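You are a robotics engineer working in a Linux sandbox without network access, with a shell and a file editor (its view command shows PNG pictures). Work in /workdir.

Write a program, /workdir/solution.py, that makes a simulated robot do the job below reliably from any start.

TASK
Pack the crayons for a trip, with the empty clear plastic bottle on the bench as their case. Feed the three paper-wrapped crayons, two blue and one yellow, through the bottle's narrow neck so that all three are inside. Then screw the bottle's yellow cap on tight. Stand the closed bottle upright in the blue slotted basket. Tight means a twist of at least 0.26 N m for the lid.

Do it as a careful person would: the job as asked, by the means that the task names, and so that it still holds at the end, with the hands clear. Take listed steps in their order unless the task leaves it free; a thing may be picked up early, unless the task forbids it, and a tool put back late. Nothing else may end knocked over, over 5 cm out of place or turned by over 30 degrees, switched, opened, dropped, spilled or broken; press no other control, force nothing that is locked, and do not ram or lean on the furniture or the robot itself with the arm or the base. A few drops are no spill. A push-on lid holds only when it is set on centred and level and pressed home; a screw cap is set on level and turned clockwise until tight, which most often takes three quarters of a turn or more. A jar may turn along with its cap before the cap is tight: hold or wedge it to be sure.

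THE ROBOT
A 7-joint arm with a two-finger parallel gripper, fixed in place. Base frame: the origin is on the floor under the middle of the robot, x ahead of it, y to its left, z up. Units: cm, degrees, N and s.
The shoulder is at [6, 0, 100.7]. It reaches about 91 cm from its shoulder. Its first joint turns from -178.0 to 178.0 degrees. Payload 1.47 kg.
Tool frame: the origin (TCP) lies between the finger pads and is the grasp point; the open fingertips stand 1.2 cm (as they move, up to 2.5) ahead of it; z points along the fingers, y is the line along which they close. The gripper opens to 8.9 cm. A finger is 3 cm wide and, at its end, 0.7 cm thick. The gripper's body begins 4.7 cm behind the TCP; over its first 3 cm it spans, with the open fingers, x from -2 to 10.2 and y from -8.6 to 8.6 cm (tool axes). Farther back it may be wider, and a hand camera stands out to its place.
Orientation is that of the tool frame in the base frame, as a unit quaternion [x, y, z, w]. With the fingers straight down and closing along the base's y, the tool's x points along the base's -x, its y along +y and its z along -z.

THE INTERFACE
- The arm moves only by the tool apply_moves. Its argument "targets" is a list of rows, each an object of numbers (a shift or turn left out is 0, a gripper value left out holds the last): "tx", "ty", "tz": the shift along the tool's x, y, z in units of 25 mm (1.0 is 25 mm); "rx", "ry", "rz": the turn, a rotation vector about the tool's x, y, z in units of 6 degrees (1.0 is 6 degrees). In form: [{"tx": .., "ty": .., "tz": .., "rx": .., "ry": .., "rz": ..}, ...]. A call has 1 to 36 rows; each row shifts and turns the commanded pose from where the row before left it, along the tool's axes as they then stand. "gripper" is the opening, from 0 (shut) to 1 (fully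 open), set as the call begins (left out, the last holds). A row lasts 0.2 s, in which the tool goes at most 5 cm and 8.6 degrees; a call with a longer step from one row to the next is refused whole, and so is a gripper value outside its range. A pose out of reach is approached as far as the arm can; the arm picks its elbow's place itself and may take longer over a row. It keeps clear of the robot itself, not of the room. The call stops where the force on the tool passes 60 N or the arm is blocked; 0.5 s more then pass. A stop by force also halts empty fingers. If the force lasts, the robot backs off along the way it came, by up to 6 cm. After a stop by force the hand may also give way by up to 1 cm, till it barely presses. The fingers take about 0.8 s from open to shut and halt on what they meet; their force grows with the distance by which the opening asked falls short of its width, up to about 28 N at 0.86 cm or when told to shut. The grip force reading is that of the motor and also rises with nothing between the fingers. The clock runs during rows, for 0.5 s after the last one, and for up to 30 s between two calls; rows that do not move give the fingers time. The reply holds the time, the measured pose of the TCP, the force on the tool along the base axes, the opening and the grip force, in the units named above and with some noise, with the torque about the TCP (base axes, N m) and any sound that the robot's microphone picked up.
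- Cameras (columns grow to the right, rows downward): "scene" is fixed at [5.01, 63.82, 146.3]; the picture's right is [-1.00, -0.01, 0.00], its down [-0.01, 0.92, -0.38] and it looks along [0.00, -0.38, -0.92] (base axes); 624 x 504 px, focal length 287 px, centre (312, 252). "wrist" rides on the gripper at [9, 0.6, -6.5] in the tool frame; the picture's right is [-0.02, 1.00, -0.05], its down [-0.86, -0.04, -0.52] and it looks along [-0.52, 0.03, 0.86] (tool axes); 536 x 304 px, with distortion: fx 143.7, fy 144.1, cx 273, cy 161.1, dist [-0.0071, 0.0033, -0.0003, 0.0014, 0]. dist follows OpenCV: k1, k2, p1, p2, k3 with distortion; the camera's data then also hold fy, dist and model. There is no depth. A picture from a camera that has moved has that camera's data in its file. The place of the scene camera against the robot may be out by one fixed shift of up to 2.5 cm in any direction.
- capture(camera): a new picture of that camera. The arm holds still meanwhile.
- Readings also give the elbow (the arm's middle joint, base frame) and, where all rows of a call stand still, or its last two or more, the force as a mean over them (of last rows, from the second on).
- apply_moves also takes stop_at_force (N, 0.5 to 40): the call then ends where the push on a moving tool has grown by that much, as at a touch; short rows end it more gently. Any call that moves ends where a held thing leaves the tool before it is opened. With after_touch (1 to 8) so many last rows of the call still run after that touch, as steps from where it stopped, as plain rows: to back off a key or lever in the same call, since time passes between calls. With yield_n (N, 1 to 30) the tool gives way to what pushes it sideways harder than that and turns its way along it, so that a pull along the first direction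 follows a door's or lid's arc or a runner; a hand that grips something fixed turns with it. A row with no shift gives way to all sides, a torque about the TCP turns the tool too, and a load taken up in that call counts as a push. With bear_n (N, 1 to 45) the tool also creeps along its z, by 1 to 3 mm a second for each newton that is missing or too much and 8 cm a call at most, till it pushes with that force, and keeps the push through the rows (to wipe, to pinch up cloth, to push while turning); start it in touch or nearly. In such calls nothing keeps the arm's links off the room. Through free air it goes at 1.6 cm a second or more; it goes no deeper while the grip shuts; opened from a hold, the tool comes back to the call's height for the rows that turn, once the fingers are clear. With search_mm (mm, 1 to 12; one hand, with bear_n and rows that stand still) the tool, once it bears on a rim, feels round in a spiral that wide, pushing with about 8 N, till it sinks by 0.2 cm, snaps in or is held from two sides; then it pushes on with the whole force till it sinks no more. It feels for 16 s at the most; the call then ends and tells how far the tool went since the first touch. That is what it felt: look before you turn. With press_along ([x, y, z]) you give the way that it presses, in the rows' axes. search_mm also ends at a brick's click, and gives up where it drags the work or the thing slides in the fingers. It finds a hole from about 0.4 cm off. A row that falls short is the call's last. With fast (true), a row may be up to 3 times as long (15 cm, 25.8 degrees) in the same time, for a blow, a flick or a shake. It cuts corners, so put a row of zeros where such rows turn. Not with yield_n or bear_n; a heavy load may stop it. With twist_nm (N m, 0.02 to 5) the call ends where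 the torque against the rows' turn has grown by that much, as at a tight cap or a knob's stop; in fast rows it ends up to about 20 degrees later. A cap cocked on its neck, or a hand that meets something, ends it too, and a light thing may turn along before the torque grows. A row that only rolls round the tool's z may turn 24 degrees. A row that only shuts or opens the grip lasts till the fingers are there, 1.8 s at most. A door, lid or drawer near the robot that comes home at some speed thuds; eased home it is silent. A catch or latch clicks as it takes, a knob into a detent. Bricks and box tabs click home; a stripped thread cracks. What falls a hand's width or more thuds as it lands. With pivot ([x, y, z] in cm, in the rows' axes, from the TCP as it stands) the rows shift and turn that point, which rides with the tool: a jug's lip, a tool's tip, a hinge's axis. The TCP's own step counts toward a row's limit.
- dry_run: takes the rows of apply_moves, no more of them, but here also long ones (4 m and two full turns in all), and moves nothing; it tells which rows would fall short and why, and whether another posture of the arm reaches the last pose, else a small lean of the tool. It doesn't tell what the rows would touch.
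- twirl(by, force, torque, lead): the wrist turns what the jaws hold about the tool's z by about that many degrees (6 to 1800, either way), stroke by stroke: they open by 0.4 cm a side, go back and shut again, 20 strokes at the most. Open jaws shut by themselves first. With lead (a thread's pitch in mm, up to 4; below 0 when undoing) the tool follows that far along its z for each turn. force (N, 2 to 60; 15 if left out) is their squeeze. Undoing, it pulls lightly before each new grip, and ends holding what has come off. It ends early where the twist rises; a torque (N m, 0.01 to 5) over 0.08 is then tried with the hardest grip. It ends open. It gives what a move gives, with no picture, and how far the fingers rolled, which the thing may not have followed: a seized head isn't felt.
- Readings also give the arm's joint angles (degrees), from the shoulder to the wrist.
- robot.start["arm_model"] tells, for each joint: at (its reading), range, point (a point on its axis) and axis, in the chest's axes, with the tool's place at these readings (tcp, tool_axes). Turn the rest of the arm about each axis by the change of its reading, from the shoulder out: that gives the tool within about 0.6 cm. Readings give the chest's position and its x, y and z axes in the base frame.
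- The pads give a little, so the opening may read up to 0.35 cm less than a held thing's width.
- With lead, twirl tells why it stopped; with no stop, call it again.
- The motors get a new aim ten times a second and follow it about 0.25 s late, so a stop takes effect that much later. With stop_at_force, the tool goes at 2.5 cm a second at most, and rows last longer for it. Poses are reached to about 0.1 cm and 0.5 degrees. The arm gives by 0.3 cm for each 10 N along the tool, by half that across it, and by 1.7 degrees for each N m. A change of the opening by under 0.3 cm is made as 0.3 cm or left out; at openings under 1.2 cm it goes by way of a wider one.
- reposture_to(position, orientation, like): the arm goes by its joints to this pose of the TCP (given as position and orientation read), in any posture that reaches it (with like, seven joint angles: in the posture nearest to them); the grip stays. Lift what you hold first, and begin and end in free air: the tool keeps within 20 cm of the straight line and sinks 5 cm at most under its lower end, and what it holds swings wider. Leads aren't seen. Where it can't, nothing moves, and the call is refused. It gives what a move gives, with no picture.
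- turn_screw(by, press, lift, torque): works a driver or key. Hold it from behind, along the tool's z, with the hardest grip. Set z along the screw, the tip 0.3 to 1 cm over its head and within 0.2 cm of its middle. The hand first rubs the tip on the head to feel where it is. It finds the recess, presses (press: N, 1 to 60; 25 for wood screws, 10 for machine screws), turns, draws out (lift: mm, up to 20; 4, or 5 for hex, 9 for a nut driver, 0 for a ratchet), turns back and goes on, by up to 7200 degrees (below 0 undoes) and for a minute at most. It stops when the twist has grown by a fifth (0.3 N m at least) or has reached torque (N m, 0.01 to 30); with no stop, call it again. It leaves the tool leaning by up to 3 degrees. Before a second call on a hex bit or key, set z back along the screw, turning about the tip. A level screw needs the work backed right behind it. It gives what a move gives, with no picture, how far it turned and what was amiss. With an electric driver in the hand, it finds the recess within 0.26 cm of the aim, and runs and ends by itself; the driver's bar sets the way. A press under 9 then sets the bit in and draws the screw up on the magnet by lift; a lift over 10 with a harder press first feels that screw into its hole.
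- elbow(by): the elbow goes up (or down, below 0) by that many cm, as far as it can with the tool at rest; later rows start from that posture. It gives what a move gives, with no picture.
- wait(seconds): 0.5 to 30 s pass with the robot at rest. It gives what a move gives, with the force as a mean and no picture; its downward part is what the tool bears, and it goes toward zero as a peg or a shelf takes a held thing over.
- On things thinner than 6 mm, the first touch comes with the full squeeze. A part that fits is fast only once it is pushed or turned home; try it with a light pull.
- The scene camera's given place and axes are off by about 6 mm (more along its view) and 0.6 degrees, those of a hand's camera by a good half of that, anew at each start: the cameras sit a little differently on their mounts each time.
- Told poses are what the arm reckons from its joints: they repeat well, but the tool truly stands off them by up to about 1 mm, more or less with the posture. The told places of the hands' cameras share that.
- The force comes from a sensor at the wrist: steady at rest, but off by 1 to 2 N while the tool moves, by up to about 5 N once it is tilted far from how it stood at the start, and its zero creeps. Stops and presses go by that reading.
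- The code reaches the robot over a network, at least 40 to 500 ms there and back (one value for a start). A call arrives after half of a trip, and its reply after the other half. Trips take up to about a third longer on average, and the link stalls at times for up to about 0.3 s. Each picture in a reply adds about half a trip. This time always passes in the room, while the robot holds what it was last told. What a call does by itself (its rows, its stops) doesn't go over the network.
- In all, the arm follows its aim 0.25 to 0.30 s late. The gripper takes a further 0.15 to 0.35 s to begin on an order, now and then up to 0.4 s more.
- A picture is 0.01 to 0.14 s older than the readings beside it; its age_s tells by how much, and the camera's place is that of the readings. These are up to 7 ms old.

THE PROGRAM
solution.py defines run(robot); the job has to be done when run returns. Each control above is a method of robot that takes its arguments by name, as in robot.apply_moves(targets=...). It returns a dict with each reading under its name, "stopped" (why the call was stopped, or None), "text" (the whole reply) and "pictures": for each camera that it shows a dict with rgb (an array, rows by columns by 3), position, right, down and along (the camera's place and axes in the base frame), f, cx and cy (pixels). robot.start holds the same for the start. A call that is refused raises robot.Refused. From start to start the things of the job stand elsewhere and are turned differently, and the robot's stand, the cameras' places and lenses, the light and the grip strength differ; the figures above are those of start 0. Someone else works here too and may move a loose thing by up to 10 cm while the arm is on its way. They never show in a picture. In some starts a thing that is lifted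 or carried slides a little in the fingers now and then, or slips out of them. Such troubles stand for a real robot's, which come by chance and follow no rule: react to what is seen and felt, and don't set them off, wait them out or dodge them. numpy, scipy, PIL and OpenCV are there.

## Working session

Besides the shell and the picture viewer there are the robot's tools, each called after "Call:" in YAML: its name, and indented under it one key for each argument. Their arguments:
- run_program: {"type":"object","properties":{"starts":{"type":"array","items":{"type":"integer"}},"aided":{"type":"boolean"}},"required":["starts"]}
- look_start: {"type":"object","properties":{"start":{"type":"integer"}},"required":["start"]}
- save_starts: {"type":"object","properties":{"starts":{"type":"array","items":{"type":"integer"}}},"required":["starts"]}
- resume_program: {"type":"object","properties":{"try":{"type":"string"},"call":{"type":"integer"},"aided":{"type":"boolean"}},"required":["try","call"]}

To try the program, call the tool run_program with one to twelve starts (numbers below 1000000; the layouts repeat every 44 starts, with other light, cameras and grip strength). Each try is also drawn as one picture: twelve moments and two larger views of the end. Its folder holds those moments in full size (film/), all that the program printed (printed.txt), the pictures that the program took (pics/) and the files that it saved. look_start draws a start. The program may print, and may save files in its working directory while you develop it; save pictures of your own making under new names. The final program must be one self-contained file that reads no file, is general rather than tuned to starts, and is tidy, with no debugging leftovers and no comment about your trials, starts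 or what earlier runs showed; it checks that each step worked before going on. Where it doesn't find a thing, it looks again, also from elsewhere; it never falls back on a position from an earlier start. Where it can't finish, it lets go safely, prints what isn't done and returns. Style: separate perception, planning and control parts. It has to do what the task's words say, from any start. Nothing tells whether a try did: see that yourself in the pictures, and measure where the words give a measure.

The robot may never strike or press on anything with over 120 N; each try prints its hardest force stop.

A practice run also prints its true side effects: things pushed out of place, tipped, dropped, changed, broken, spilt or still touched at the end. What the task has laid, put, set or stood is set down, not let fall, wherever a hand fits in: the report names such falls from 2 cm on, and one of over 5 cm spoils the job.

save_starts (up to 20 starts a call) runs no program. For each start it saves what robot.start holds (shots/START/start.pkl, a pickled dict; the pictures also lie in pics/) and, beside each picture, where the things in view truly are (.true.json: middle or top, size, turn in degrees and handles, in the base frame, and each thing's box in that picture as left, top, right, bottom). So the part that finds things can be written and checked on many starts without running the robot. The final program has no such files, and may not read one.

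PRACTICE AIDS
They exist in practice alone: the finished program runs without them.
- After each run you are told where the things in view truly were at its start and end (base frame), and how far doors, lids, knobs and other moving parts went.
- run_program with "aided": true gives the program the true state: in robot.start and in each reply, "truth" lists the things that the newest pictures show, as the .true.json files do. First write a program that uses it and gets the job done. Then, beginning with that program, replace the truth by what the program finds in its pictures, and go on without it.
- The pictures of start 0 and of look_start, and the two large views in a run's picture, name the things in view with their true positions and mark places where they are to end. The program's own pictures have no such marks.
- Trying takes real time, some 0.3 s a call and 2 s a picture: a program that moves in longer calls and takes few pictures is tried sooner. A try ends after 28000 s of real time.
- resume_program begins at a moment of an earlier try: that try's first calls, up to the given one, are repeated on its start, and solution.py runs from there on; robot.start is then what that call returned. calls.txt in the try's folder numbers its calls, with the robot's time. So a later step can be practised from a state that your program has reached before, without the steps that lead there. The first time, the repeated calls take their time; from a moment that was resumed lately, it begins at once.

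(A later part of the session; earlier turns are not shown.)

```bash
cd /workdir && cat src/a_head.py src/d_arm.py && cat exp/dev.py build.py
```

```text
"""Pack three crayons into a bottle, screw its cap on tight and stand it in the blue basket.

The program has four parts: perception (pictures to places), planning (places to poses),
control (poses to robot calls) and the job, which joins them and checks every step.
Units are cm, degrees, N and N m; places are in the base frame unless said otherwise.
"""
from contextlib import suppress
from copy import copy
from dataclasses import dataclass, replace
from functools import cached_property
from itertools import compress, product

import cv2
import numpy as np
from scipy import ndimage, optimize
from scipy.spatial.transform import Rotation

# Usual sizes of the things; their places and the heights that matter are measured.
BENCH_HEIGHT = 76.0
CRAYON_LENGTH, CRAYON_RADIUS = 9.2, 0.4
CAP_RADIUS, CAP_BORE, CAP_HEIGHT, CAP_CROWN = 1.58, 1.4, 1.3, 0.35
CAP_SEEMS = 0.48  # The height of the middle of the yellow that the cap and its shadow show.
HEAD_HEIGHT, HEAD_RISE = 1.84, 0.55  # Cap and ring as one, and their middle above the ring.
BOTTLE_RADIUS, BOTTLE_HEIGHT = 3.2, 21.3
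RING_RADIUS, RING_DEPTH = 1.45, 1.34
BASKET_FOOT_RADIUS, BASKET_RIM_RADIUS, BASKET_HEIGHT = 7.0, 10.35, 21.0

# The hand.
FULL_OPENING = 8.9
FINGER_REACH, FINGER_HALF_WIDTH = 2.5, 1.5
FINGER_EDGES = [  # An open finger's outline as the camera sees it; y counts from the pad.
    ((-1.37, 0.0, -1.8), (-1.37, 0.0, 0.5)), ((-0.8, 0.0, 1.12), (0.8, 0.0, 1.12)),
    ((1.5, 0.3, 1.18), (1.5, 0.6, 1.18)), ((1.5, 0.79, -0.1), (1.5, 0.79, 0.9)),
    ((0.81, 1.41, -2.0), (0.81, 1.41, -0.7))]

FOREARM_RADIUS, COLUMN_RADIUS = 7.5, 7.0
STAND_POLE, STAND_RADIUS = np.array([-10.0, 17.7, 0.0]), 32.0

SEARCH_REACH = 14.0
SURE = 0.72
UP = np.array([0.0, 0.0, 1.0])


# ======================================================================================
# Geometry
# ======================================================================================

def turn(axis, degrees):
    return Rotation.from_euler(axis, degrees, degrees=True).as_matrix()


def heading(degrees):
    angle = np.radians(degrees)
    return np.stack([np.cos(angle), np.sin(angle), 0 * angle], -1)


def bearing(vector):
    return float(np.degrees(np.arctan2(vector[1], vector[0])))


def flat_distance(a, b):
    return np.linalg.norm(np.asarray(a)[..., :2] - np.asarray(b)[..., :2], axis=-1)


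def at_height(point, z):
    return np.array([point[0], point[1], z])


def hand_axes(yaw, pitch=0.0):
    """Fingers down with the camera toward yaw; pitch swings the fingers to the camera's side."""
    return turn("z", yaw) @ np.diag([1.0, -1.0, -1.0]) @ turn("y", pitch)


@dataclass(frozen=True)
class Pose:
    position: np.ndarray
    axes: np.ndarray

    def shifted(self, shift):
        return Pose(self.position + shift, self.axes)

    def to_base(self, points):
        return self.position + np.asarray(points) @ self.axes.T

    def to_tool(self, points):
        return (np.asarray(points) - self.position) @ self.axes

    @staticmethod
    def placing(tool_point, place, axes):
        """The pose with these axes that brings a point of the tool frame to a place."""
        return Pose(place - axes @ tool_point, axes)


def circle(radius, count=32):
    angles = np.linspace(0, 2 * np.pi, count, endpoint=False)
    return radius * np.column_stack([np.cos(angles), np.sin(angles), np.zeros(count)])


def square(half, step):
    """A level grid of offsets around the origin; x runs along its first index."""
    steps = np.arange(-round(half / step), round(half / step) + 1) * step
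    return np.stack(np.meshgrid(steps, steps, [0.0], indexing="ij"), -1)[:, :, 0]


def finger_reach(opening):
    return float(np.interp(opening, [3.0, 4.5, 6.5, FULL_OPENING], [FINGER_REACH, 2.4, 2.05, 1.25]))


def gripper_boxes(opening):
    """The fingers, their knuckles and the palm as (x, y, z) ranges in the tool frame."""
    inner, tip = opening / 2, finger_reach(opening)
    finger = np.array([[(-1.5, 1.5), (inner, inner + 0.8), (tip - 1.2, tip)],
                       [(-1.5, 1.5), (inner, inner + 1.4), (tip - 4.5, tip - 1.2)],
                       [(-1.2, 1.2), (0.9 * inner, inner + 3.4), (-4.0, tip - 4.2)],
                       [(-0.7, 0.7), (0.6 * inner, 0.8 * inner + 5.5), (-6.8, -4.0)]])
    palm = [(-2.0, 2.0), (-5.3, 5.3), (-8.0, -4.7)]
    return np.array([*finger, *np.sort(finger * [[1], [-1], [1]]), palm])


# ======================================================================================
# Control
# ======================================================================================

ROW_UNITS = np.array([2.5, 2.5, 2.5, 6.0, 6.0, 6.0])


class Setback(Exception):
    """A step didn't work."""


class Arm:
    """The robot's calls, in terms of poses in the base frame."""

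    def __init__(self, robot):
        self.robot, self.reading = robot, robot.start
        self.aim = self.pose
        self.mount, self.zero = np.zeros(6), np.zeros(2)

    @property
    def pose(self):
        return Pose(np.array(self.reading["position"]),
                    Rotation.from_quat(self.reading["orientation"]).as_matrix())

    @property
    def posture(self):
        return np.array(self.reading["joint angles"])

    @property
    def opening(self):
        return self.reading["opening"]

    @property
    def load(self):
        """The upward force on the tool and the torque against a clockwise turn."""
        return np.array([self.reading["ft_force"][2], self.reading["moment"][2]]) - self.zero

    @property
    def dropped(self):
        return "left the tool" in (self.reading["stopped"] or "")

    @property
    def twisted(self):
        return "torque" in (self.reading["stopped"] or "")

    def look(self, *held):
        picture = self.robot.capture(camera="wrist")["pictures"]["wrist"]
        return View(picture, self.pose, self.opening, self.mount, held)

    def grip(self, width):
        self.reading = self.robot.apply_moves(targets=[{"tz": 0.0}], gripper=width / FULL_OPENING)

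    def release(self, width):
        """Lets go gently, and then opens to this width."""
        self.grip(self.opening + 0.4)
        self.grip(width)

    def rest(self):
        self.reading = self.robot.wait(seconds=0.5)
        return self.load

    def tare(self):
        self.zero = self.zero + np.mean([self.rest(), self.rest()], 0)

    def swing(self, pose, posture):
        """Goes by the joints, through free air."""
        try:
            self.reading = self.robot.reposture_to(
                position=pose.position.tolist(), like=posture.tolist(),
                orientation=Rotation.from_matrix(pose.axes).as_quat().tolist())
        except self.robot.Refused:
            return False
        self.aim = self.pose if self.reading["stopped"] else pose
        return not self.reading["stopped"]

    def _run(self, steps, goal, **options):
        """Sends steps (cm and degrees, in the tool's axes); tells whether nothing stopped them."""
        rows = [dict(zip(("tx", "ty", "tz", "rx", "ry", "rz"), (step / ROW_UNITS).tolist()))
                for step in steps]
        for first in range(0, len(rows), 36):
            self.reading = self.robot.apply_moves(targets=rows[first:first + 36], **options)
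            if self.reading["stopped"] or "out of reach" in self.reading["text"]:
                self.aim = self.pose
                return False
        self.aim = goal
        return True

    def move(self, goal, pace=3.0, turn_pace=6.0, **options):
        """Goes straight, at these cm and degrees a row; tells whether nothing stopped it."""
        shift = goal.position - self.aim.position
        twist = Rotation.from_matrix(self.aim.axes.T @ goal.axes).as_rotvec(degrees=True)
        count = int(max(np.linalg.norm(shift) / pace, np.linalg.norm(twist) / turn_pace) + 0.999)
        steps = [np.r_[shift @ pose.axes, twist] / count
                 for pose in poses_between(self.aim, goal, count + 1)[:-1]]
        return self._run(steps, goal, **options)

    def spin(self, degrees, pace, **options):
        """Rolls the hand round its own axis, clockwise as seen from behind."""
        count = int(abs(degrees) / pace) + 1
        return self._run([np.array([0, 0, 0, 0, 0, degrees / count])] * count,
                         Pose(self.aim.position, self.aim.axes @ turn("z", degrees)), **options)

    def settle(self, goal):
        """Goes a short way and takes out what the arm is off by."""
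        self.move(goal, pace=1.0, turn_pace=4.0)
        pose = self.pose
        self.move(Pose(self.aim.position + goal.position - pose.position,
                       goal.axes @ pose.axes.T @ self.aim.axes))

    def rise(self, height, pace=1.0):
        return self.move(self.aim.shifted(height * UP), pace)

    def touch_down(self, depth, force=2.5, pace=0.15):
        """Sinks gently by at most this much; tells whether it met something."""
        self.move(self.aim.shifted(-depth * UP), pace, stop_at_force=force)
        return bool(self.reading["stopped"])

    def press(self, place, force, lowest=0.0):
        """Bears down with this force, aiming off for the arm's sag to stay upright over the place."""
        for _ in range(10):
            pose, now = self.pose, self.load[0]
            goal = float(np.clip(force, now - 20, now + min(max(now, 6), 14)))
            upright = Pose(at_height(place, pose.position[2]), hand_axes(bearing(pose.axes[:, 0])))
            sag = self.aim.position - pose.position
            bend = Rotation.from_matrix(self.aim.axes @ pose.axes.T).as_rotvec() * [1, 1, 0]
            if now > 5:
                sag, bend = sag * goal / now, bend * goal / now
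            else:
                sag = sag - 0.05 * (goal - now) * UP
            aim = Pose(upright.position + sag, Rotation.from_rotvec(bend).as_matrix() @ upright.axes)
            if not self.move(aim, 0.3, 1.5) or self.pose.position[2] < lowest:
                return False
            if goal == force and abs(self.load[0] - force) < 1.2:
                return True
        return False




# ---- development wrapper ----
import pickle, builtins, time as _time, traceback, inspect
np.set_printoptions(precision=2, suppress=True, linewidth=200)
LOG = open('log.txt', 'w')
def log(*a): builtins.print(*[np.round(x, 2) if isinstance(x, float) else x for x in a], file=LOG, flush=True)
class Spy:
    def __init__(s, robot):
        s.r = robot; s.start = robot.start; s.Refused = robot.Refused; s.last = robot.start; s.shots = []; s.n = 0; s.truth = []; s.pic = 0
    def where(s):
        return '>'.join(f.function for f in inspect.stack(0)[2:6][::-1] if f.function not in ('run', '_run', 'attempt', 'do', '<listcomp>', '<module>', 'main'))
    def __getattr__(s, name):
        def call(**kw):
            try: r = getattr(s.r, name)(**kw)
            except s.r.Refused as e:
                log('REFUSED', s.where(), name, e); raise
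            s.n += 1
            if name == 'capture':
                s.pic += 1; s.truth = r.get('truth') or []
                s.shots.append({**{k: v for k, v in s.last.items() if k != 'pictures'}, **r, 'tag': s.where(), 'n': s.n})
                if 'survey' not in s.where(): log('%3d' % s.n, '   shot', len(s.shots) - 1, s.where(), s.held())
            else:
                s.last = r
                extra = [l for l in r['text'].split('\n') if l.split(':')[0] not in ('time', 'position', 'orientation', 'ft_force', 'moment', 'opening', 'gripper_force', 'joint angles', 'elbow', 'chest position', 'chest axes') and not l.startswith(('joints allow', 'mean force'))]
                if 'survey' not in s.where() or r['stopped']:
                    log('%3d' % s.n, r['time'], s.where(), np.array(r['position']), 'F', np.array(r['ft_force']).round(1), 'Mz', r['moment'][2], 'op', r['opening'], 'q' + str(np.array(r['joint angles']).astype(int)) if name == 'reposture_to' else '', ' | '.join(extra)[:160])
            return r
        return call
    def held(s):
        P = Pose(np.array(s.last['position']), Rotation.from_quat(s.last['orientation']).as_matrix()); out = ''
        for t in s.truth:
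            if t['name'] in ('crayon', 'lid') and np.linalg.norm(P.to_tool(t['centre'])) < 6: out += ' HELD %s %s tilt %s' % (t['name'], P.to_tool(t['centre']), t['tilt'])
        return out
_run = run
def run(robot):
    global SPY
    SPY = Spy(robot); t0 = _time.process_time()
    try: _run(SPY)
    except Exception: log(traceback.format_exc()); raise
    finally:
        log('cpu', _time.process_time() - t0)
        pickle.dump(SPY.shots, open('shots.pkl', 'wb'))
import sys, glob
open('solution.py','w').write((''.join(open(f).read() for f in sorted(glob.glob('src/*.py')) + sys.argv[1:])).rstrip('\n') + '\n')
```

```bash
cd /workdir && cat src/c1_kin.py src/c2_plan.py
```

```text
# ======================================================================================
# Planning
# ======================================================================================

class Kinematics:
    """Forward and inverse kinematics of the arm, for many postures at once."""

    def __init__(self, start):
        model = start["arm_model"]
        chest, axes = np.array(start["chest position"]), np.array(start["chest axes"])
        self.rest = np.array(model["at"])
        self.low, self.high = np.array(model["range"]).T + [[6.0], [-6.0]]
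        self.points = chest + np.array(model["point"]) @ axes
        self.axes = np.array(model["axis"]) @ axes
        self.tool = Pose(chest + np.array(model["tcp"]) @ axes,
                         (np.array(model["tool_axes"]) @ axes).T)
        self.shoulder = self.points[0]

    def forward(self, postures):
        """The tool's position and axes, and a point on each joint's axis and that axis."""
        angles = np.radians(np.atleast_2d(postures) - self.rest)
        rotation, shift = Rotation.identity(len(angles)), np.zeros((len(angles), 3))
        points, axes = [], []
        for angle, point, axis in zip(angles.T, self.points, self.axes):
            points.append(rotation.apply(point) + shift)
            axes.append(rotation.apply(axis))
            rotation = rotation * Rotation.from_rotvec(angle[:, None] * axis)
            shift = points[-1] - rotation.apply(point)
        return (rotation.apply(self.tool.position) + shift, rotation.as_matrix() @ self.tool.axes,
                np.stack(points, 1), np.stack(axes, 1))

    def solve(self, poses, seeds=None):
        """Postures for the poses, elbow up unless seeds say otherwise, and which are reached."""
        places = np.array([pose.position for pose in poses])
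        frames = np.array([pose.axes for pose in poses])
        postures = self._elbow_up(places, frames) if seeds is None else np.array(seeds, float)
        home = postures.copy()
        for step in range(40):
            place, frame, points, axes = self.forward(postures)
            twist = Rotation.from_matrix(frames @ frame.transpose(0, 2, 1)).as_rotvec()
            error = np.hstack([(places - place) / 30, twist])
            jacobian = np.concatenate([np.cross(axes, place[:, None] - points) / 30, axes], 2)
            pull = np.radians(home - postures) * [0, 0, 1, 0, 0.3, 0, 0] * (0.3 if step < 25 else 0)
            rest = error - np.einsum("nji,nj->ni", jacobian, pull)
            gram = jacobian.transpose(0, 2, 1) @ jacobian + 0.003 * np.eye(6)
            change = np.degrees(pull + (jacobian @ np.linalg.solve(gram, rest[..., None]))[..., 0])
            change /= np.maximum(1, np.abs(change).max(1, keepdims=True) / 20)
            postures[:, :6] = np.clip(postures + change, self.low, self.high)[:, :6]
            postures[:, 6] += change[:, 6]
        if seeds is None:
            postures[:, 6] = (postures[:, 6] + 180) % 360 - 180
        reached = ((np.linalg.norm(error, axis=1) < 0.005)
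                   & (postures[:, 6] > self.low[6]) & (postures[:, 6] < self.high[6]))
        return postures, reached

    def _elbow_up(self, places, frames):
        wrists = places - 25 * frames[:, :, 2] - self.shoulder
        postures = np.tile([0.0, 10.0, 0.0, 95.0, 0.0, 70.0, 0.0], (len(places), 1))
        postures[:, 0] = np.degrees(np.arctan2(wrists[:, 1], wrists[:, 0]))
        left = Rotation.from_matrix(self.forward(postures)[1].transpose(0, 2, 1) @ frames).as_quat()
        postures[:, 6] = np.degrees(2 * np.arctan2(left[:, 2], left[:, 3]))
        return postures


def surface_points(boxes, spacing):
    points = []
    for box in boxes:
        steps = [np.linspace(low, high, int((high - low) / spacing) + 2) for low, high in box]
        grid = np.stack(np.meshgrid(*steps, indexing="ij"), -1).reshape(-1, 3)
        points.append(grid[np.isclose(grid[:, :, None], box).any((1, 2))])
    return np.vstack(points)


def hand_points(opening):
    """Points all over the hand in the tool frame: gripper, body, wrist, camera and fittings."""
    body = [circle(1.0, 16) * [depth, width, 0] + z * UP for z, depth, width in (
        (-5, 3.3, 5.5), (-8, 3.6, 5.6), (-12, 3.8, 5.5), (-15.5, 3.9, 5.0), (-19, 3.9, 3.9),
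        (-22, 3.9, 3.9), (-25, 3.9, 3.9), (-28, 3.9, 3.9), (-31, 3.5, 3.5))]
    fittings = np.array([[(7.6, 11.6), (-1.6, 1.6), (-10.7, -6.5)],
                         [(3.8, 8.0), (-0.5, 0.5), (-13.0, -10.5)],
                         [(-6.0, -3.7), (-1.6, 1.6), (-12.8, -9.0)],
                         [(-0.9, 0.9), (-5.6, -3.8), (-18.6, -16.5)]])
    return np.vstack([surface_points(gripper_boxes(opening), 2.9), *body,
                      surface_points(fittings, 2.9)])


@dataclass
class Option:
    """One way to do a step: the poses that the hand passes, its cost, and what it stands for."""
    poses: list
    cost: float = 0.0
    label: object = None
    way_in: list = None
    posture: np.ndarray = None


class Planner:
    """Picks the option that the arm can follow best without coming near to other things."""
    FREE_AIR = 30.0

    def __init__(self, kinematics):
        self.kinematics = kinematics

    def _rate(self, scene, options, posture, points):
        """The options that are in reach, best first, each with its cost with and without risk."""
        stages, reached, rated = [], True, []
        for poses in zip(*(option.poses for option in options)):
            postures, solved = self.kinematics.solve(poses, stages[-1] if stages else None)
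            stages.append(postures)
            reached &= solved
        for option, *postures in compress(zip(options, *stages), np.atleast_1d(reached)):
            swept, postures = np.vstack([pose.to_base(points) for pose in option.poses]), np.array(postures)
            cost = option.cost + self._strain(postures) + np.abs(postures[0] - posture).max() / 400
            rated.append((cost + self._risk(scene, swept, postures), cost, option, postures, swept))
        return sorted((row for row in rated if row[0] < 100), key=lambda row: row[0])

    def choose_path(self, scene, options, posture, points):
        """The best of options that begin where the hand is, or None."""
        rated = self._rate(scene, options, posture, points)
        return replace(rated[0][2], cost=rated[0][0]) if rated else None

    def choose(self, scene, options, posture, points):
        """The best option for a hand made of these points, or None.

        It comes with the poses that lead to it from free air, and the posture for the first.
        """
        best = Option([], 100.0)
        for least, cost, option, postures, swept in self._rate(scene, options, posture, points)[:40]:
            if least > best.cost - 0.3:
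                break
            for way, entry, detour in self._ways_in(scene, option.poses[0], postures[0], points):
                corners = [pose.to_base(points) for pose in (*way, option.poses[0])]
                passed = [swept, *np.linspace(*corners[:2], 16), *np.linspace(*corners[1:], 4)]
                total = cost + detour + self._strain(entry[None]) + self._risk(
                    scene, np.vstack(passed), np.vstack([postures, np.linspace(entry, postures[0], 4)]))
                if total < best.cost:
                    best = replace(option, cost=total, way_in=way, posture=entry)
        return best if best.poses else None

    def _ways_in(self, scene, pose, posture, points):
        """Ways down from free air, on a slant or with a last step sideways, that are in reach."""
        lowest = pose.to_base(points[points[:, 2] < FINGER_REACH + 0.1])[:, 2].min()
        rise = max(scene.bench + self.FREE_AIR - lowest, 0)
        inward = heading(bearing(self.kinematics.shoulder - pose.position))
        backward = -at_height(pose.axes[:, 2], 0)
        bends = [(slant, 0 * UP) for slant in (0 * UP, 0.3 * inward, 0.6 * inward, 0.5 * backward,
                                               1.2 * backward)]
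        bends += [(0 * UP, step * way) for step, way in product((3.0, 8.0), heading(YAWS[::3]))]
        ways = [[pose.shifted(step + rise * (UP + slant)), pose.shifted(step)] for slant, step in bends]
        detours = [np.linalg.norm(slant) + np.linalg.norm(step) / 8 for slant, step in bends]
        entries, reached = self.kinematics.solve([way[0] for way in ways], [posture] * len(ways))
        return compress(zip(ways, entries, detours), reached)

    def _strain(self, postures):
        """A cost for postures near a joint's limit, or with a straight elbow or wrist."""
        spare = np.minimum(postures - self.kinematics.low, self.kinematics.high - postures).min(1)
        return (2 * ramp(spare, 15, 0) + 2 * ramp(postures[:, 3], 45, 15)
                + 6 * ramp(np.abs(postures[:, 5]), 25, 5)).max()

    def _risk(self, scene, points, postures):
        """A cost for coming near to things with these points and the forearm; 100 for a touch."""
        joints = self.kinematics.forward(postures)[2]
        forearm = np.linspace(joints[:, 3], joints[:, 5], 8).reshape(-1, 3)

        def gap(thing, of=points):
            return min(thing.distance(of).min(), thing.distance(forearm).min() - FOREARM_RADIUS)

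        risk = 100 * (min(points[:, 2].min() + 0.1, forearm[:, 2].min() - FOREARM_RADIUS) < scene.bench)
        links = np.vstack([forearm, (joints[:, 1] + joints[:, 3]) / 2])
        stand = min(flat_distance(links, STAND_POLE).min() - FOREARM_RADIUS,
                    flat_distance(points, STAND_POLE).min() - 2,
                    flat_distance(points, self.kinematics.shoulder).min() - COLUMN_RADIUS - 3)
        risk += np.interp(stand, [0.0, 2.0, 6.0], [100, 5, 0])
        if scene.bottle:
            risk += np.interp(gap(scene.bottle), [0.3, 1.0, 2.0, 5.0], [100, 8, 2, 0])
        if scene.basket:
            risk += np.interp(gap(scene.basket), [0.0, 0.6, 1.5, 4.0], [100, 6, 1, 0])
        high = points[:, 2] > scene.bench + 7
        risk += np.interp(gap(scene.clutter, points[high]), [-3.0, -1.0, 1.0, 4.0], [100, 12, 2, 0])
        low = points[~high]
        if len(low):
            risk += 8 * ramp(scene.clutter.distance(low), 1.0, -2.0).max() ** 2
            gaps = [crayon_distance(seen, low).min() for seen in scene.crayons if seen.score > SURE]
            if scene.cap is not None:
                gaps.append(np.linalg.norm(low - scene.cap, axis=1).min() - CAP_RADIUS)
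            risk += 6 * ramp(min(gaps, default=1.0), 0.9, 0.2)
        return risk

    def waypoints(self, scene, posture, option, points, straight):
        """Poses and postures for a swing to the entry, raised wherever the hand would dip.

        A straight swing keeps what the hand carries over the bench.
        """
        count = int(np.abs(option.posture - posture)[:6].max() / (35 if straight else 50)) + 2
        postures = np.linspace(posture, option.posture, count + 1)
        places, frames = self.kinematics.forward(postures)[:2]
        line = np.linspace(places[0], places[-1], count + 1) if straight else places
        poses = [Pose(*pose) for pose in zip(line, frames)][1:-1]
        poses = [pose.shifted(max(scene.bench + self.FREE_AIR - pose.to_base(points)[:, 2].min(), 0) * UP)
                 for pose in poses]
        needed = np.linalg.norm([pose.position for pose in poses] - places[1:-1], axis=1) > 1.5
        postures, reached = self.kinematics.solve(poses, postures[1:-1])
        return [*compress(zip(poses, postures), reached & needed), (option.way_in[0], option.posture)]


def survey_poses(shoulder, shift):
    """Poses high over the bench from which the camera looks down on all that is in reach."""
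    arcs = ((46.0, 124.0, 25.0, np.linspace(102, -23, 6)), (36.0, 108.0, 20.0, np.linspace(-15, 100, 6)),
            (62.0, 108.0, 30.0, np.linspace(103, -11, 7)))
    return [Pose(at_height(shoulder + (radius + abs(shift) / 2) * heading(azimuth + shift), height),
                 hand_axes(azimuth + 3 * shift, pitch))
            for radius, height, pitch, azimuths in arcs for azimuth in azimuths]


YAWS = np.arange(0.0, 360.0, 15.0)
HOVER = 4.0


def pinch_pose(place, yaw, pitch):
    """The pose in which the lowest edge or corner of the fingers is at this place."""
    corner = np.array([-FINGER_HALF_WIDTH * np.sign(pitch), 0.0, FINGER_REACH])
    return Pose.placing(corner, place, hand_axes(yaw, pitch))


@dataclass
class CrayonGrasp:
    """A pinch behind a crayon's middle, with the fingers leaning toward its free end."""
    flip: int
    pitch: float
    offset: float
    skew: float

    @property
    def final(self):
        """Whether the crayon can go into the bottle from this hold, or has to be laid down again."""
        return abs(self.skew) <= 20 and self.pitch >= 20 and self.offset > 1

    @property
    def cost(self):
        return (abs(self.pitch - 35) / 15 + abs(self.offset - 2.0) / 2 + 0.3 * self.flip
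                + abs(self.skew) / 8 + (0 if self.final else 4))

    def pose(self, crayon, bench):
        yaw = crayon.yaw + 180 * self.flip
        place = at_height(crayon.place - self.offset * heading(yaw), bench)
        return pinch_pose(place, yaw + self.skew, self.pitch)


@dataclass
class CapGrasp:
    """A pinch across the cap; it can be screwed on only from a hold straight from above."""
    yaw: float
    pitch: float

    @property
    def final(self):
        return self.pitch == 0

    @property
    def cost(self):
        return 0 if self.final else 4 + abs(self.pitch) / 50

    def pose(self, cap, bench):
        back = np.sign(self.pitch) * np.interp(abs(self.pitch), [12, 25, 50], [1.3, 0.5, 0.0])
        return pinch_pose(at_height(cap - back * heading(self.yaw), bench + 0.2), self.yaw, self.pitch)


CRAYON_GRASPS = [CrayonGrasp(flip, pitch, offset, skew) for flip, pitch, offset, skew in product(
    (0, 1), (0.0, 12.0, 25.0, 35.0, 45.0, 55.0), (2.0, 0.0, -2.0), (0, -20, 20, -40, 40, -60, 60))]
CAP_GRASPS = [CapGrasp(*angles) for angles in product(YAWS, (0.0, -6.0, 6.0, -12.0, 12.0, 25.0, 38.0, 50.0))]


def free_spots(scene, shoulder, near):
    """Roomy places on the bench, in easy reach and best near this place, with their costs."""
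    places, bare = scene.bare[:, :3], scene.bare[:, 3]
    room = [scene.clutter.distance(places + 2 * UP) + 3, scene.clutter.distance(places + 16 * UP)]
    room += [vessel.distance(places + 14 * UP) for vessel in scene.vessels]
    room += [crayon_distance(seen, places) for seen in scene.crayons if seen.score > SURE]
    room += [] if scene.cap is None else [flat_distance(places, scene.cap) - 3]
    costs = (np.interp(bare, [2, 4, 6, 10], [10, 3, 1, 0]) + np.interp(np.min(room, 0), [3, 8, 14], [30, 4, 0])
             + np.interp(flat_distance(places, shoulder), [25, 39, 47, 60, 90], [10, 0, 0, 10, 60])
             + flat_distance(places, near) / 15)
    spots = []
    for place, cost in zip(places[np.argsort(costs)], np.sort(costs)):
        if len(spots) < 10 and all(flat_distance(place, other) > 3.5 for other, _ in spots):
            spots.append((place, cost))
    return spots


def stow_paths(scene, shoulder, pose, foot):
    """Paths for a bottle that hangs from the hand: up, over the basket's rim and down inside.

    High up the arm doesn't reach far, so there the hand leans back and the foot swings out.
    """
    def standing(place, height, lean):
        axes = hand_axes(bearing(place - shoulder), lean)
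        return Pose.placing(foot, at_height(place, scene.bench + height), axes)

    basket, options = scene.basket, []
    for above, lean, inward in product((3.0, 6.0), (8.0, 14.0, 20.0, 26.0, 32.0), (0.0, 1.0, 2.0)):
        goal = basket.foot - inward * heading(bearing(basket.foot - shoulder))
        height = basket.heights[-1] + above
        corners = [standing(pose.to_base(foot), height, min(lean, 14.0)), standing(goal, height, lean),
                   standing(goal, 2.0, 0.0)]
        poses = [*poses_between(pose, corners[0], 5)[1:], *poses_between(*corners[:2], 9)[1:],
                 *poses_between(*corners[1:], 4)[1:]]
        options.append(Option(poses, above / 10 + lean / 15 + inward, corners))
    return options


def poses_between(first, last, count):
    twist = Rotation.from_matrix(first.axes.T @ last.axes).as_rotvec()
    return [Pose(first.position + share * (last.position - first.position),
                 first.axes @ Rotation.from_rotvec(share * twist).as_matrix())
            for share in np.linspace(0, 1, count)]
```

```bash
cd /workdir && cat src/b1_view.py src/b2_find.py src/b3_map.py
```

```text
# ======================================================================================
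# Perception
# ======================================================================================

class View:
    """One picture of the hand's camera, with the hand's pose and opening and what it holds."""

    def __init__(self, picture, pose, opening, mount, held=()):
        self.rgb = np.asarray(picture["rgb"], np.float32)
        self.pose, self.opening, self.mount, self.held = pose, opening, mount, held
        self.focal = np.array([picture["f"], picture.get("fy", picture["f"])])
        self.centre = np.array([picture["cx"], picture["cy"]]) - 0.5
        self.lens = np.array(picture.get("dist", np.zeros(5)), float)
        axes = np.array([picture["right"], picture["down"], picture["along"]]).T
        self.told = Pose(np.array(picture["position"]), Rotation.from_matrix(axes).as_matrix())

    @property
    def camera(self):
        """The told pose of the camera, set right by what is known of its mount's error."""
        return Pose(self.told.position + self.pose.axes @ self.mount[:3],
                    self.told.axes @ Rotation.from_rotvec(self.mount[3:], degrees=True).as_matrix())

    def project(self, points):
        local = self.camera.to_tool(points)
        x, y = np.moveaxis(local[..., :2] / np.maximum(local[..., 2:], 0.01), -1, 0)
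        k1, k2, p1, p2, k3 = self.lens
        r2 = np.minimum(x * x + y * y, np.sum((self.centre / self.focal) ** 2))
        gain = 1 + r2 * (k1 + r2 * (k2 + r2 * k3)) + np.clip(2 * (p1 * y + p2 * x), -0.05, 0.05)
        pixels = np.stack([x * gain + p2 * r2, y * gain + p1 * r2], -1) * self.focal + self.centre
        return np.where(local[..., 2:] > 0.01, np.clip(pixels, -5000, 5000), -5000)

    def rays(self, pixels):
        bent = (np.asarray(pixels, float) - self.centre) / self.focal
        straight = cv2.undistortPoints(bent.reshape(-1, 1, 2), np.eye(3), self.lens)[:, 0]
        rays = np.column_stack([straight, np.ones(len(straight))]) @ self.camera.axes.T
        return (rays / np.linalg.norm(rays, axis=1, keepdims=True)).reshape(*bent.shape[:-1], 3)

    def on_level(self, pixels, z):
        rays, eye = self.rays(pixels), self.camera.position
        return eye + rays * (z - eye[2]) / np.minimum(rays[..., 2:], -0.01)

    def sample(self, image, points):
        """The image's values where the points appear; NaN where the picture doesn't show them."""
        pixels = self.project(points).astype(np.float32)
        order = pixels.reshape(-1, 2)
        grid = np.resize(order, (len(order) // 1024 + 1, 1024, 2))
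        values = cv2.remap(image, grid, None, cv2.INTER_LINEAR, borderValue=(np.nan,) * 3)
        return values.reshape(-1, *image.shape[2:])[:len(order)].reshape(
            pixels.shape[:-1] + image.shape[2:])

    @cached_property
    def hand(self):
        mask = np.zeros(self.rgb.shape[:2], np.uint8)
        boxes = [list(product(*box)) for box in gripper_boxes(self.opening) + [-0.2, 0.2]]
        for corners in (*boxes, *self.held):
            pixels = self.project(self.pose.to_base(corners)).astype(np.int32)
            cv2.fillConvexPoly(mask, cv2.convexHull(pixels), 1)
        return mask > 0

    @cached_property
    def colour(self):
        """Lightness, yellowness and greenness on a log scale; all are 0 for the bare bench."""
        red, green, blue = np.moveaxis(np.log(self.rgb + 12), -1, 0)
        colour = np.dstack([(red + green + blue) / 3, (red + green) / 2 - blue, green - red])
        colour[self.hand] = np.nan
        samples = colour[::4, ::4][~self.hand[::4, ::4]]
        usual = np.median(samples[np.abs(samples[:, 1:]).max(1) < 0.3], 0)
        for spread in (0.15, 0.08):
            usual = np.median(samples[np.abs(samples - usual)[:, 1:].max(1) < spread], 0)
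        return colour - usual

    @cached_property
    def tints(self):
        """Lightness and yellowness (blue below 0), with green things faded to shaded bench."""
        light, yellowness, greenness = np.moveaxis(self.colour, -1, 0)
        green = np.maximum(np.minimum(greenness - 0.04, yellowness), 0)
        return np.dstack([light - (light + 0.15) * ramp(green, 0.1, 0.4),
                          yellowness - np.minimum(3 * green, np.maximum(yellowness, 0))])

    def softened(self, z):
        """This view, with its tints no sharper at that height than they would be from afar."""
        view, blur = copy(self), 0.15 * self.focal[0] / abs(self.camera.position[2] - z)
        shown = cv2.GaussianBlur(np.float32(~self.hand), (0, 0), blur)[..., None]
        view.tints = (cv2.GaussianBlur(np.nan_to_num(self.tints), (0, 0), blur)
                      / np.where(self.hand[..., None], np.float32("nan"), shown))
        return view


def calibrate_mount(views):
    """How far the camera sits off its told place, from the outline of the open fingers."""
    view = copy(views[0])
    grey = np.percentile([each.rgb.mean(2) for each in views], 75, axis=0).astype(np.float32)
    dark, light = np.percentile(grey[view.hand], 15), np.median(grey[~view.hand])
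    behind = np.maximum(ndimage.maximum_filter(cv2.blur(grey, (3, 3)), 11), (dark + 2 * light) / 3)
    inside = cv2.resize((grey - dark) / (behind - dark), None, fx=4, fy=4,
                        interpolation=cv2.INTER_CUBIC) < 0.5
    distance = ndimage.distance_transform_edt(~inside) - ndimage.distance_transform_edt(inside)
    distance = cv2.resize(distance / 4, grey.shape[::-1], interpolation=cv2.INTER_AREA)
    outline = np.vstack([np.linspace(*edge, 6) for edge in FINGER_EDGES]) + [0, view.opening / 2, 0]
    outline = view.pose.to_base(np.vstack([outline, outline * [1, -1, 1]]))

    def misfit(mount):
        view.mount = mount
        pixels = view.project(outline).T[::-1]
        return np.r_[ndimage.map_coordinates(distance, pixels, order=1, mode="nearest") / 0.5,
                     mount / 0.35]

    fits = [optimize.least_squares(misfit, [x, y, 0, 0, 0, 0], loss="soft_l1")
            for x, y in product((-0.4, 0.4), repeat=2)]
    return min(fits, key=lambda fit: fit.cost).x


@dataclass
class Sighting:
    """Where a thing seems to be, how well it matched (0 to 1) and where it was seen from."""
    place: np.ndarray
    score: float
    eye: np.ndarray
    yaw: float = 0.0
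    colour: str = "yellow"


def ramp(value, low, high):
    return np.clip((value - low) / (high - low), 0, 1)


def level_grid(view, z, near=None, reach=SEARCH_REACH, step=0.25):
    """Places on a level: those around near, or else all that the view resolves well."""
    if near is None:
        near, reach = view.camera.position, 1.1 * abs(view.camera.position[2] - z)
    return at_height(near, z) + square(reach, step)


def peaks(score, least, apart):
    score = np.nan_to_num(score)
    return (score > least) & (score == ndimage.maximum_filter(score, apart))


def spread_out(places, yaws, along, across):
    """The points at these offsets from each place, for things that point toward the yaws."""
    return (places[..., None, :] + np.ravel(along)[:, None] * heading(yaws)[..., None, :]
            + np.ravel(across)[:, None] * heading(yaws + 90)[..., None, :])


class Relief:
    """The tints on a level as seen from straight above, with only the narrow things left."""

    def __init__(self, view, grid):
        self.corner, self.step = grid[0, 0], grid[1, 0, 0] - grid[0, 0, 0]
        self.view = view.softened(self.corner[2])
        tints = view.sample(self.view.tints, grid)
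        levels = np.clip(np.nan_to_num(tints) * 100 + 128.5, 0, 255).astype(np.uint8)
        ground = np.dstack([cv2.medianBlur(levels[..., index].copy(), 15) for index in (0, 1)])
        self.tints = np.nan_to_num(tints - (np.float32(ground) - 128) / 100)

    def sample(self, points):
        cells = np.float32((points - self.corner)[..., 1::-1] / self.step)
        return cv2.remap(self.tints, cells, None, cv2.INTER_LINEAR)


class CrayonPattern:
    """How a lying crayon looks from above: two wax ends and, between them, paper in its shadow."""
    # Butt, two halves of the paper and tip: from, to, which tint tells, its grain, and a weight.
    PARTS = ((-6.0, -2.9, 1, 0.014, 0.3), (-3.7, -0.5, 0, 0.02, 0.2), (-0.9, 2.1, 0, 0.02, 0.2),
             (1.5, 6.0, 1, 0.014, 0.3))

    def __init__(self, step):
        along, across = np.meshgrid(np.arange(-56, 57) / 10, np.arange(-12, 13) / 10)
        half_width = np.interp(along, [-4.7, -4.5, 3.4, 4.5, 4.7], [-0.1, 0.4, 0.4, 0.15, -0.1])
        body = ramp(half_width - np.abs(across), -0.1, 0.1)
        wax = body * ramp(np.abs(along + 0.7), 3.4, 3.6)
        paper = (body - wax) * np.where(np.abs(along + 0.7) < 0.9, 0.6, 1.0)
        shade = cv2.GaussianBlur(body, (0, 0), 4.0)
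        lightings = [tone * paper - ndimage.shift(shade, (aside, 0))
                     for tone, aside in product((0.2, 0.6, 1.0, 2.0), (-2, 0, 2))]
        every = np.s_[::round(10 * step), ::round(10 * step)]
        self.step, self.along, self.across = step, along[every].ravel(), across[every].ravel()
        self.looks = [np.array([cv2.GaussianBlur(look, (0, 0), 2.0)[every].ravel() for look in looks])
                      for looks in (lightings, [wax])]

    @staticmethod
    def _normal(patches, grain=0.0):
        patches = patches - patches.mean(1, keepdims=True)
        return patches / np.hypot(np.linalg.norm(patches, axis=1, keepdims=True), grain)

    def match(self, relief, places, yaws, sign):
        """How well crayons of one colour (yellow 1, blue -1) that lie like this would match."""
        patches = relief.sample(spread_out(places, yaws, self.along, self.across)) * [1, sign]
        scores = 1.0
        for low, high, tint, grain, weight in self.PARTS:
            zone = (self.along > low) & (self.along < high)
            likeness = (self._normal(patches[:, zone, tint], grain / self.step)
                        @ self._normal(self.looks[tint][:, zone]).T)
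            scores = scores * np.maximum(likeness.max(1), 0) ** weight
        return scores

    def refine(self, relief, place, yaw, sign):
        view, trials = relief.view, np.array([*product((0, -1, 1), repeat=3), (0, 0, 0)])
        for step in (0.3, 0.3, 0.15, 0.1, 0.05, 0.03):
            places = place + step * (trials[:, :1] * heading(yaw)
                                     + trials[:, 1:2] * heading(yaw + 90) / 2)
            yaws = np.append(yaw + 10 * step * trials[:-1, 2], yaw + 180) % 360
            scores = self.match(relief, places, yaws, sign)
            place, yaw = places[scores.argmax()], yaws[scores.argmax()]
        paper = view.sample(view.tints, place + np.outer(np.linspace(-3, 1.6, 8), heading(yaw)))
        pale = ramp(np.abs(np.nan_to_num(paper[:, 1])).mean(), 0.5, 0.22)
        return Sighting(place, scores.max() * pale, view.camera.position, yaw,
                        "yellow" if sign > 0 else "blue")


@dataclass
class Vessel:
    """An upright round thing: the middle of its foot, and its radii at some heights above it."""
    foot: np.ndarray
    heights: tuple
    radii: tuple

    def outline(self, view):
        rims = self.foot + np.vstack([circle(r) + h * UP for h, r in zip(self.heights, self.radii)])
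        ahead = view.camera.to_tool(rims)[:, 2] > 0.01
        return cv2.convexHull(view.project(rims[ahead] if ahead.any() else rims).astype(np.float32))

    def mask(self, view):
        corners = np.round(self.outline(view) * 16).astype(np.int32)
        return cv2.fillConvexPoly(np.zeros(view.hand.shape, np.float32), corners, 1.0, shift=4)

    def distance(self, points):
        rise = points[..., 2] - self.foot[2]
        beside = flat_distance(points, self.foot) - np.interp(rise, self.heights, self.radii)
        above = rise - self.heights[-1]
        return np.where((beside > 0) & (above > 0), np.hypot(beside, above), np.maximum(beside, above))


def find_crayons(view, bench, near=None, screens=()):
    """The crayons that lie on the bench and aren't behind one of the screens."""
    grid = level_grid(view, bench + CRAYON_RADIUS, near)
    relief, rough, fine, found = Relief(view, grid), CrayonPattern(0.4), CrayonPattern(0.2), []
    hidden = sum(view.sample(screen.mask(view), grid) for screen in screens) > 0.5
    turns = np.arange(0.0, 360.0, 4.0)
    for sign in (1, -1):
        tint = cv2.GaussianBlur(np.nan_to_num(sign * relief.tints[..., 1]), (0, 0), 1.2)
        guesses = []
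        for tip in grid[peaks(np.where(hidden, 0, tint), 0.035, 7)]:
            places = tip - 3.4 * heading(turns)
            scores = rough.match(relief, places, turns, sign)
            guesses.append((scores.max(), turns[scores.argmax()], places[scores.argmax()]))
        found += [fine.refine(relief, place, yaw, sign)
                  for score, yaw, place in sorted(guesses, key=lambda guess: -guess[0])[:8] if score > 0.3]
    found = best_first(found, 0.55)
    return [seen for index, seen in enumerate(found)
            if all(crayon_distance(better, seen.place + 3.4 * heading(seen.yaw)) > 0.15
                   for better in found[:index])]


def crayon_distance(crayon, points):
    offsets, way = points - crayon.place, heading(crayon.yaw)
    along = np.clip(offsets @ way, -CRAYON_LENGTH / 2, CRAYON_LENGTH / 2)
    return np.linalg.norm(offsets - along[..., None] * way, axis=-1) - CRAYON_RADIUS


def ring_match(view, places):
    """How well the yellow ring on the bottle's neck matches at these places."""
    offsets = square(2.4, 0.15).reshape(-1, 3)
    offsets = offsets[flat_distance(offsets, 0 * UP) < 2.4]
    pattern = np.exp(-((flat_distance(offsets, 0 * UP) - RING_RADIUS) / 0.3) ** 2)
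    pattern = (pattern - pattern.mean()) / np.linalg.norm(pattern - pattern.mean())
    nearer = 0.19 * heading(bearing(view.camera.position - places.mean(0)))
    tint = np.clip(view.sample(view.tints[..., 1], places[:, None] + nearer + offsets), -0.03, 0.5)
    tint -= tint.mean(1, keepdims=True)
    return np.nan_to_num(tint @ pattern / np.hypot(np.linalg.norm(tint, axis=1), 0.7))


def find_rings(view, height, near=None):
    """The places at this height where the ring on the bottle's neck shows."""
    grid = level_grid(view, height, near, step=0.2)
    tint = np.clip(np.nan_to_num(view.sample(view.tints[..., 1], grid)), 0, 0.3)
    radii = flat_distance(square(2.4, 0.2), 0 * UP)
    pattern = np.exp(-((radii - RING_RADIUS) / 0.3) ** 2)
    response = cv2.filter2D(tint, -1, (pattern - pattern.mean()) / pattern.sum())
    found = []
    for place in grid[peaks(response, 0.03, 11)]:
        for step in (0.15, 0.05, 0.02):
            trials = place + square(2 * step, step).reshape(-1, 3)
            scores = ring_match(view, trials)
            place = trials[scores.argmax()]
        found.append(Sighting(place, scores.max(), view.camera.position))
    return sorted((seen for seen in found if seen.score > 0.5), key=lambda seen: -seen.score)


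def ring_shows(view, ring):
    """Whether the near side of the ring shows at this place; it may be seen edge on."""
    arc = 1.55 * heading(bearing(view.camera.position - ring) + np.linspace(-55, 55, 12))
    places = ring + np.array(list(product((-0.3, 0.0, 0.3), (-0.3, 0.0, 0.3), (-0.15, 0.0, 0.15, 0.3))))
    tint = np.nan_to_num(view.sample(view.tints[..., 1], places[:, None] + arc))
    return tint.min(1).max() > 0.15


@dataclass
class Patch:
    """A patch of the cap's yellow in a view, as an enlarged mask of a window of the picture."""
    view: View
    corner: np.ndarray
    mask: np.ndarray
    hue: float
    ZOOM = 4

    def middle(self, mask):
        return (np.argwhere(mask).mean(0)[::-1] + 0.5) / self.ZOOM - 0.5 + self.corner

    def match(self, shape, z):
        """Where a convex shape would be whose middle is at this height, and how well it fits."""
        place = seen = self.view.on_level(self.middle(self.mask), z)
        for _ in range(2):
            pixels = (self.view.project(place + shape) - self.corner + 0.5) * self.ZOOM
            drawn = cv2.fillConvexPoly(np.zeros(self.mask.shape, np.uint8),
                                       cv2.convexHull(pixels.astype(np.int32)), 1) > 0
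            if drawn.any():
                place = place + seen - self.view.on_level(self.middle(drawn), z)
        overlap = (drawn & self.mask).sum() / (drawn | self.mask).sum()
        return Sighting(place, overlap * ramp(self.hue, -0.75, -0.4), self.view.camera.position)


def yellow_patches(view):
    yellowness = np.maximum(np.nan_to_num(view.tints[..., 1]), 0)
    saturation = 1 - np.exp(-yellowness)
    labels, _ = ndimage.label(yellowness > np.clip(0.6 * ndimage.maximum_filter(yellowness, 9), 0.35, 0.55))
    for label, (rows, columns) in enumerate(ndimage.find_objects(labels), 1):
        top, left = max(rows.start - 5, 0), max(columns.start - 5, 0)
        window = np.s_[top:rows.stop + 5, left:columns.stop + 5]
        core = labels[window] == label
        if not 20 < core.sum() < 6000 or np.percentile(yellowness[window][core], 90) < 0.52:
            continue
        share = saturation[window] / np.median(saturation[window][core])
        share = cv2.resize(share * ndimage.binary_dilation(core, iterations=3), None, fx=Patch.ZOOM, fy=Patch.ZOOM)
        hue = np.median(view.colour[window][core][:, 2]) / np.median(yellowness[window][core])
        yield Patch(view, np.array([left, top]), share > 0.45, hue)


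def drum(height):
    """The rims of an upright cylinder as wide as the cap, around its middle."""
    return np.vstack([circle(CAP_RADIUS) + side * height / 2 * UP for side in (-1, 1)])


def best_first(sightings, least, near=None):
    return sorted((seen for seen in sightings if seen.score > least
                   and (near is None or flat_distance(seen.place, near) < SEARCH_REACH)),
                  key=lambda seen: -seen.score)


def find_caps(view, bench, near=None):
    """The yellow patches that have the outline of the cap, were it standing on the bench."""
    return best_first((patch.match(drum(CAP_HEIGHT), bench + CAP_SEEMS) for patch in yellow_patches(view)), 0.7, near)


def find_necks(view, height, capped, near=None):
    """The places of the ring at this height; with the cap on, the two are one yellow patch."""
    if not capped:
        return find_rings(view, height, near)
    found = (patch.match(drum(HEAD_HEIGHT), height + HEAD_RISE) for patch in yellow_patches(view))
    return [replace(seen, place=at_height(seen.place, height)) for seen in best_first(found, 0.7, near)]


def basket_at(place, bench, scale=1.0):
    return Vessel(at_height(place, bench), (0, scale * BASKET_HEIGHT),
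                  (scale * BASKET_FOOT_RADIUS, scale * BASKET_RIM_RADIUS))


def find_basket(views, bench, near=None):
    """The cone whose outline best covers the blue of the views, or None."""
    blues = []
    for view in views:
        _, yellowness, greenness = np.moveaxis(np.nan_to_num(view.colour), -1, 0)
        blue = ramp(cv2.blur(np.minimum(-yellowness, greenness + 0.03), (3, 3)), 0.07, 0.17)
        blues.append(np.where(view.hand, np.nan, ndimage.grey_closing(blue, 7) - 0.5))
    if near is None:
        grid = square(120.0, 1.5) + (bench + 0.8 * BASKET_HEIGHT) * UP
        votes = np.nansum([view.sample(blue, grid) for view, blue in zip(views, blues)], 0)
        near = grid.reshape(-1, 3)[ndimage.uniform_filter(votes, 9).argmax()]
    sums = [np.nan_to_num(blue).astype(np.float32).ravel() for blue in blues]

    def cover(guess):
        masks = [basket_at(guess, bench, guess[2] / 20).mask(view).ravel() for view in views]
        return [np.array([mask @ weights for mask, weights in zip(masks, image)]).sum()
                for image in (sums, map(np.abs, sums))]

    first = np.array([near[0], near[1], 20.0])
    best = optimize.minimize(lambda guess: -cover(guess)[0], first, method="Nelder-Mead", options={
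        "initial_simplex": np.vstack([first, first + 2 * np.eye(3)]), "xatol": 0.15, "fatol": 50}).x
    gain, area = cover(best)
    if gain < 0.6 * area or area < 1000 or abs(best[2] / 20 - 1) > 0.2:
        return None
    return basket_at(best, bench, max(best[2] / 20, 1.0))


def agree(one, other):
    """Whether two sightings from different places can be of the same thing."""
    return (flat_distance(one.place, other.place) < 2.2 and one.colour == other.colour
            and abs((one.yaw - other.yaw + 90) % 180 - 90) < 8)


def merge(sightings):
    """Joins what several views show into one sighting each, where their rays cross."""
    groups = []
    for seen in sorted(sightings, key=lambda seen: -seen.score):
        matching = [group for group in groups if agree(seen, group[0])
                    and all(np.any(seen.eye != member.eye) for member in group)]
        if matching:
            min(matching, key=lambda group: flat_distance(seen.place, group[0].place)).append(seen)
        else:
            groups.append([seen])
    merged = []
    for group in groups:
        best = group[0]
        normal, right = 0.002 * np.eye(3), 0.002 * best.place
        for seen in group:
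            ray = (seen.place - seen.eye) / np.linalg.norm(seen.place - seen.eye)
            weight = (seen.score / best.score) ** 4 * (np.eye(3) - np.outer(ray, ray))
            normal, right = normal + weight, right + weight @ seen.place
        score = np.average([*(seen.score for seen in group), 0.4, 0.4][:3], weights=[3, 2, 1])
        merged.append(replace(best, place=np.linalg.solve(normal, right), score=score))
    return sorted(merged, key=lambda seen: -seen.score)


class ClutterMap:
    """Where other things stand: the space through which hardly a view shows bare bench."""
    STEP = 1.25

    def __init__(self, views, bench, shoulder, known):
        middle = np.mean([view.camera.position for view in views], 0)
        ground = at_height(middle, bench + 1.8) + square(75.0, self.STEP)
        points = ground[:, :, None] + np.arange(19)[:, None] * self.STEP * UP
        looks, bare = np.zeros((2, *points.shape[:3]))
        for view in views:
            values = view.sample(self._bare(view), points)
            looks += np.isfinite(values)
            bare += values > 0.5
        filled = (looks > 1) & (bare < 0.2 * looks) & (flat_distance(points, shoulder) > STAND_RADIUS)
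        filled = ndimage.binary_propagation(filled & (points[..., 2] < bench + 3), mask=filled)
        for vessel in known:
            filled &= vessel.distance(points) > 2.0
        filled = np.pad(filled, ((0, 0), (0, 0), (0, 6)))
        self.corner = points[0, 0, 0]
        self.distances = (ndimage.distance_transform_edt(~filled)
                          - ndimage.distance_transform_edt(filled) + filled - 0.5) * self.STEP

    @staticmethod
    def _bare(view):
        light, yellowness, greenness = np.moveaxis(cv2.GaussianBlur(view.colour, (3, 3), 1), -1, 0)
        rough = cv2.GaussianBlur(np.abs(light - cv2.GaussianBlur(light, (7, 7), 3)), (5, 5), 2)
        bare = ((np.abs(greenness + 0.6 * yellowness) < 0.1) & (np.abs(yellowness) < 0.4)
                & (light > -0.7) & (rough < 0.035))
        return np.where(np.isnan(rough), np.nan, bare).astype(np.float32)

    def distance(self, points):
        indices = np.moveaxis((points - self.corner) / self.STEP, -1, 0)
        above = np.maximum(indices[2] - self.distances.shape[2] + 1, 0) * self.STEP
        return ndimage.map_coordinates(self.distances, indices, order=1, mode="nearest") + above


def find_bare_places(views, bench):
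    """Places where the bench is bare, and how far each is from its edge or from anything on it.

    Seen from all sides, the bench is smooth, and it is lighter and warmer in hue than the floor.
    """
    grid = at_height(np.mean([view.camera.position for view in views], 0), bench) + square(55.0, 1.0)
    colours = [view.sample(cv2.GaussianBlur(view.colour, (5, 5), 2), grid) for view in views]
    colour = np.ma.median(np.ma.masked_invalid(colours), 0).filled(-1)
    slope = np.linalg.norm([weight * ndimage.gaussian_gradient_magnitude(colour[..., index], 1.0)
                            for index, weight in enumerate((1, 2, 2))], axis=0)
    room = ndimage.distance_transform_edt((slope < 0.028) & (np.abs(colour) < [0.45, 0.2, 0.15]).all(-1))
    regions, count = ndimage.label(room > 2)
    labels, warmth = np.arange(1, count + 1), colour @ [0.3, 1.0, -1.0]
    sizes, means = np.bincount(regions.ravel())[1:], np.array(ndimage.mean(warmth, regions, labels))
    least = max([0.02, *(means[np.argsort(sizes * means)[-1:]] - 0.06)])
    bare = np.isin(regions, labels[(sizes > 150) & (means > least)])
    return np.column_stack([grid[bare], room[bare]])


@dataclass
class Scene:
    """What is known of the bench and the things on it; None for a thing that isn't found."""
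    bench: float
    bare: np.ndarray
    basket: Vessel
    ring: np.ndarray
    cap: np.ndarray
    crayons: list = ()
    clutter: ClutterMap = None

    @property
    def mouth(self):
        return self.ring + RING_DEPTH * UP

    @property
    def bottle(self):
        if self.ring is None:
            return None
        top = self.mouth[2] - self.bench
        return Vessel(at_height(self.ring, self.bench), (0, top - 6.5, top - 2, top),
                      (BOTTLE_RADIUS, BOTTLE_RADIUS, CAP_RADIUS, CAP_RADIUS))

    @property
    def vessels(self):
        return [vessel for vessel in (self.basket, self.bottle) if vessel]


def best_place(sightings):
    merged = merge(sightings)
    return merged[0].place if merged else None


def read_scene(views, shoulder, capped, bench=None):
    """Finds all the things in the views of a survey, and the bench's height unless it is given."""
    if bench is None:
        caps = merge(seen for view in views for seen in find_caps(view, BENCH_HEIGHT))
        bench = caps[0].place[2] - CAP_SEEMS if caps and caps[0].score > SURE else BENCH_HEIGHT
    ring_height = bench + BOTTLE_HEIGHT - RING_DEPTH
    ring = best_place(seen for view in views for seen in find_necks(view, ring_height, capped))
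    cap = None if capped else best_place(seen for view in views for seen in find_caps(view, bench))
    scene = Scene(bench, find_bare_places(views, bench), find_basket(views, bench), ring, cap)
    scene.clutter = ClutterMap(views, bench, shoulder, scene.vessels)
    scene.crayons = merge(seen for view in views if view.camera.position[2] < bench + 48
                          for seen in find_crayons(view, bench, screens=scene.vessels))[:6]
    return scene
```

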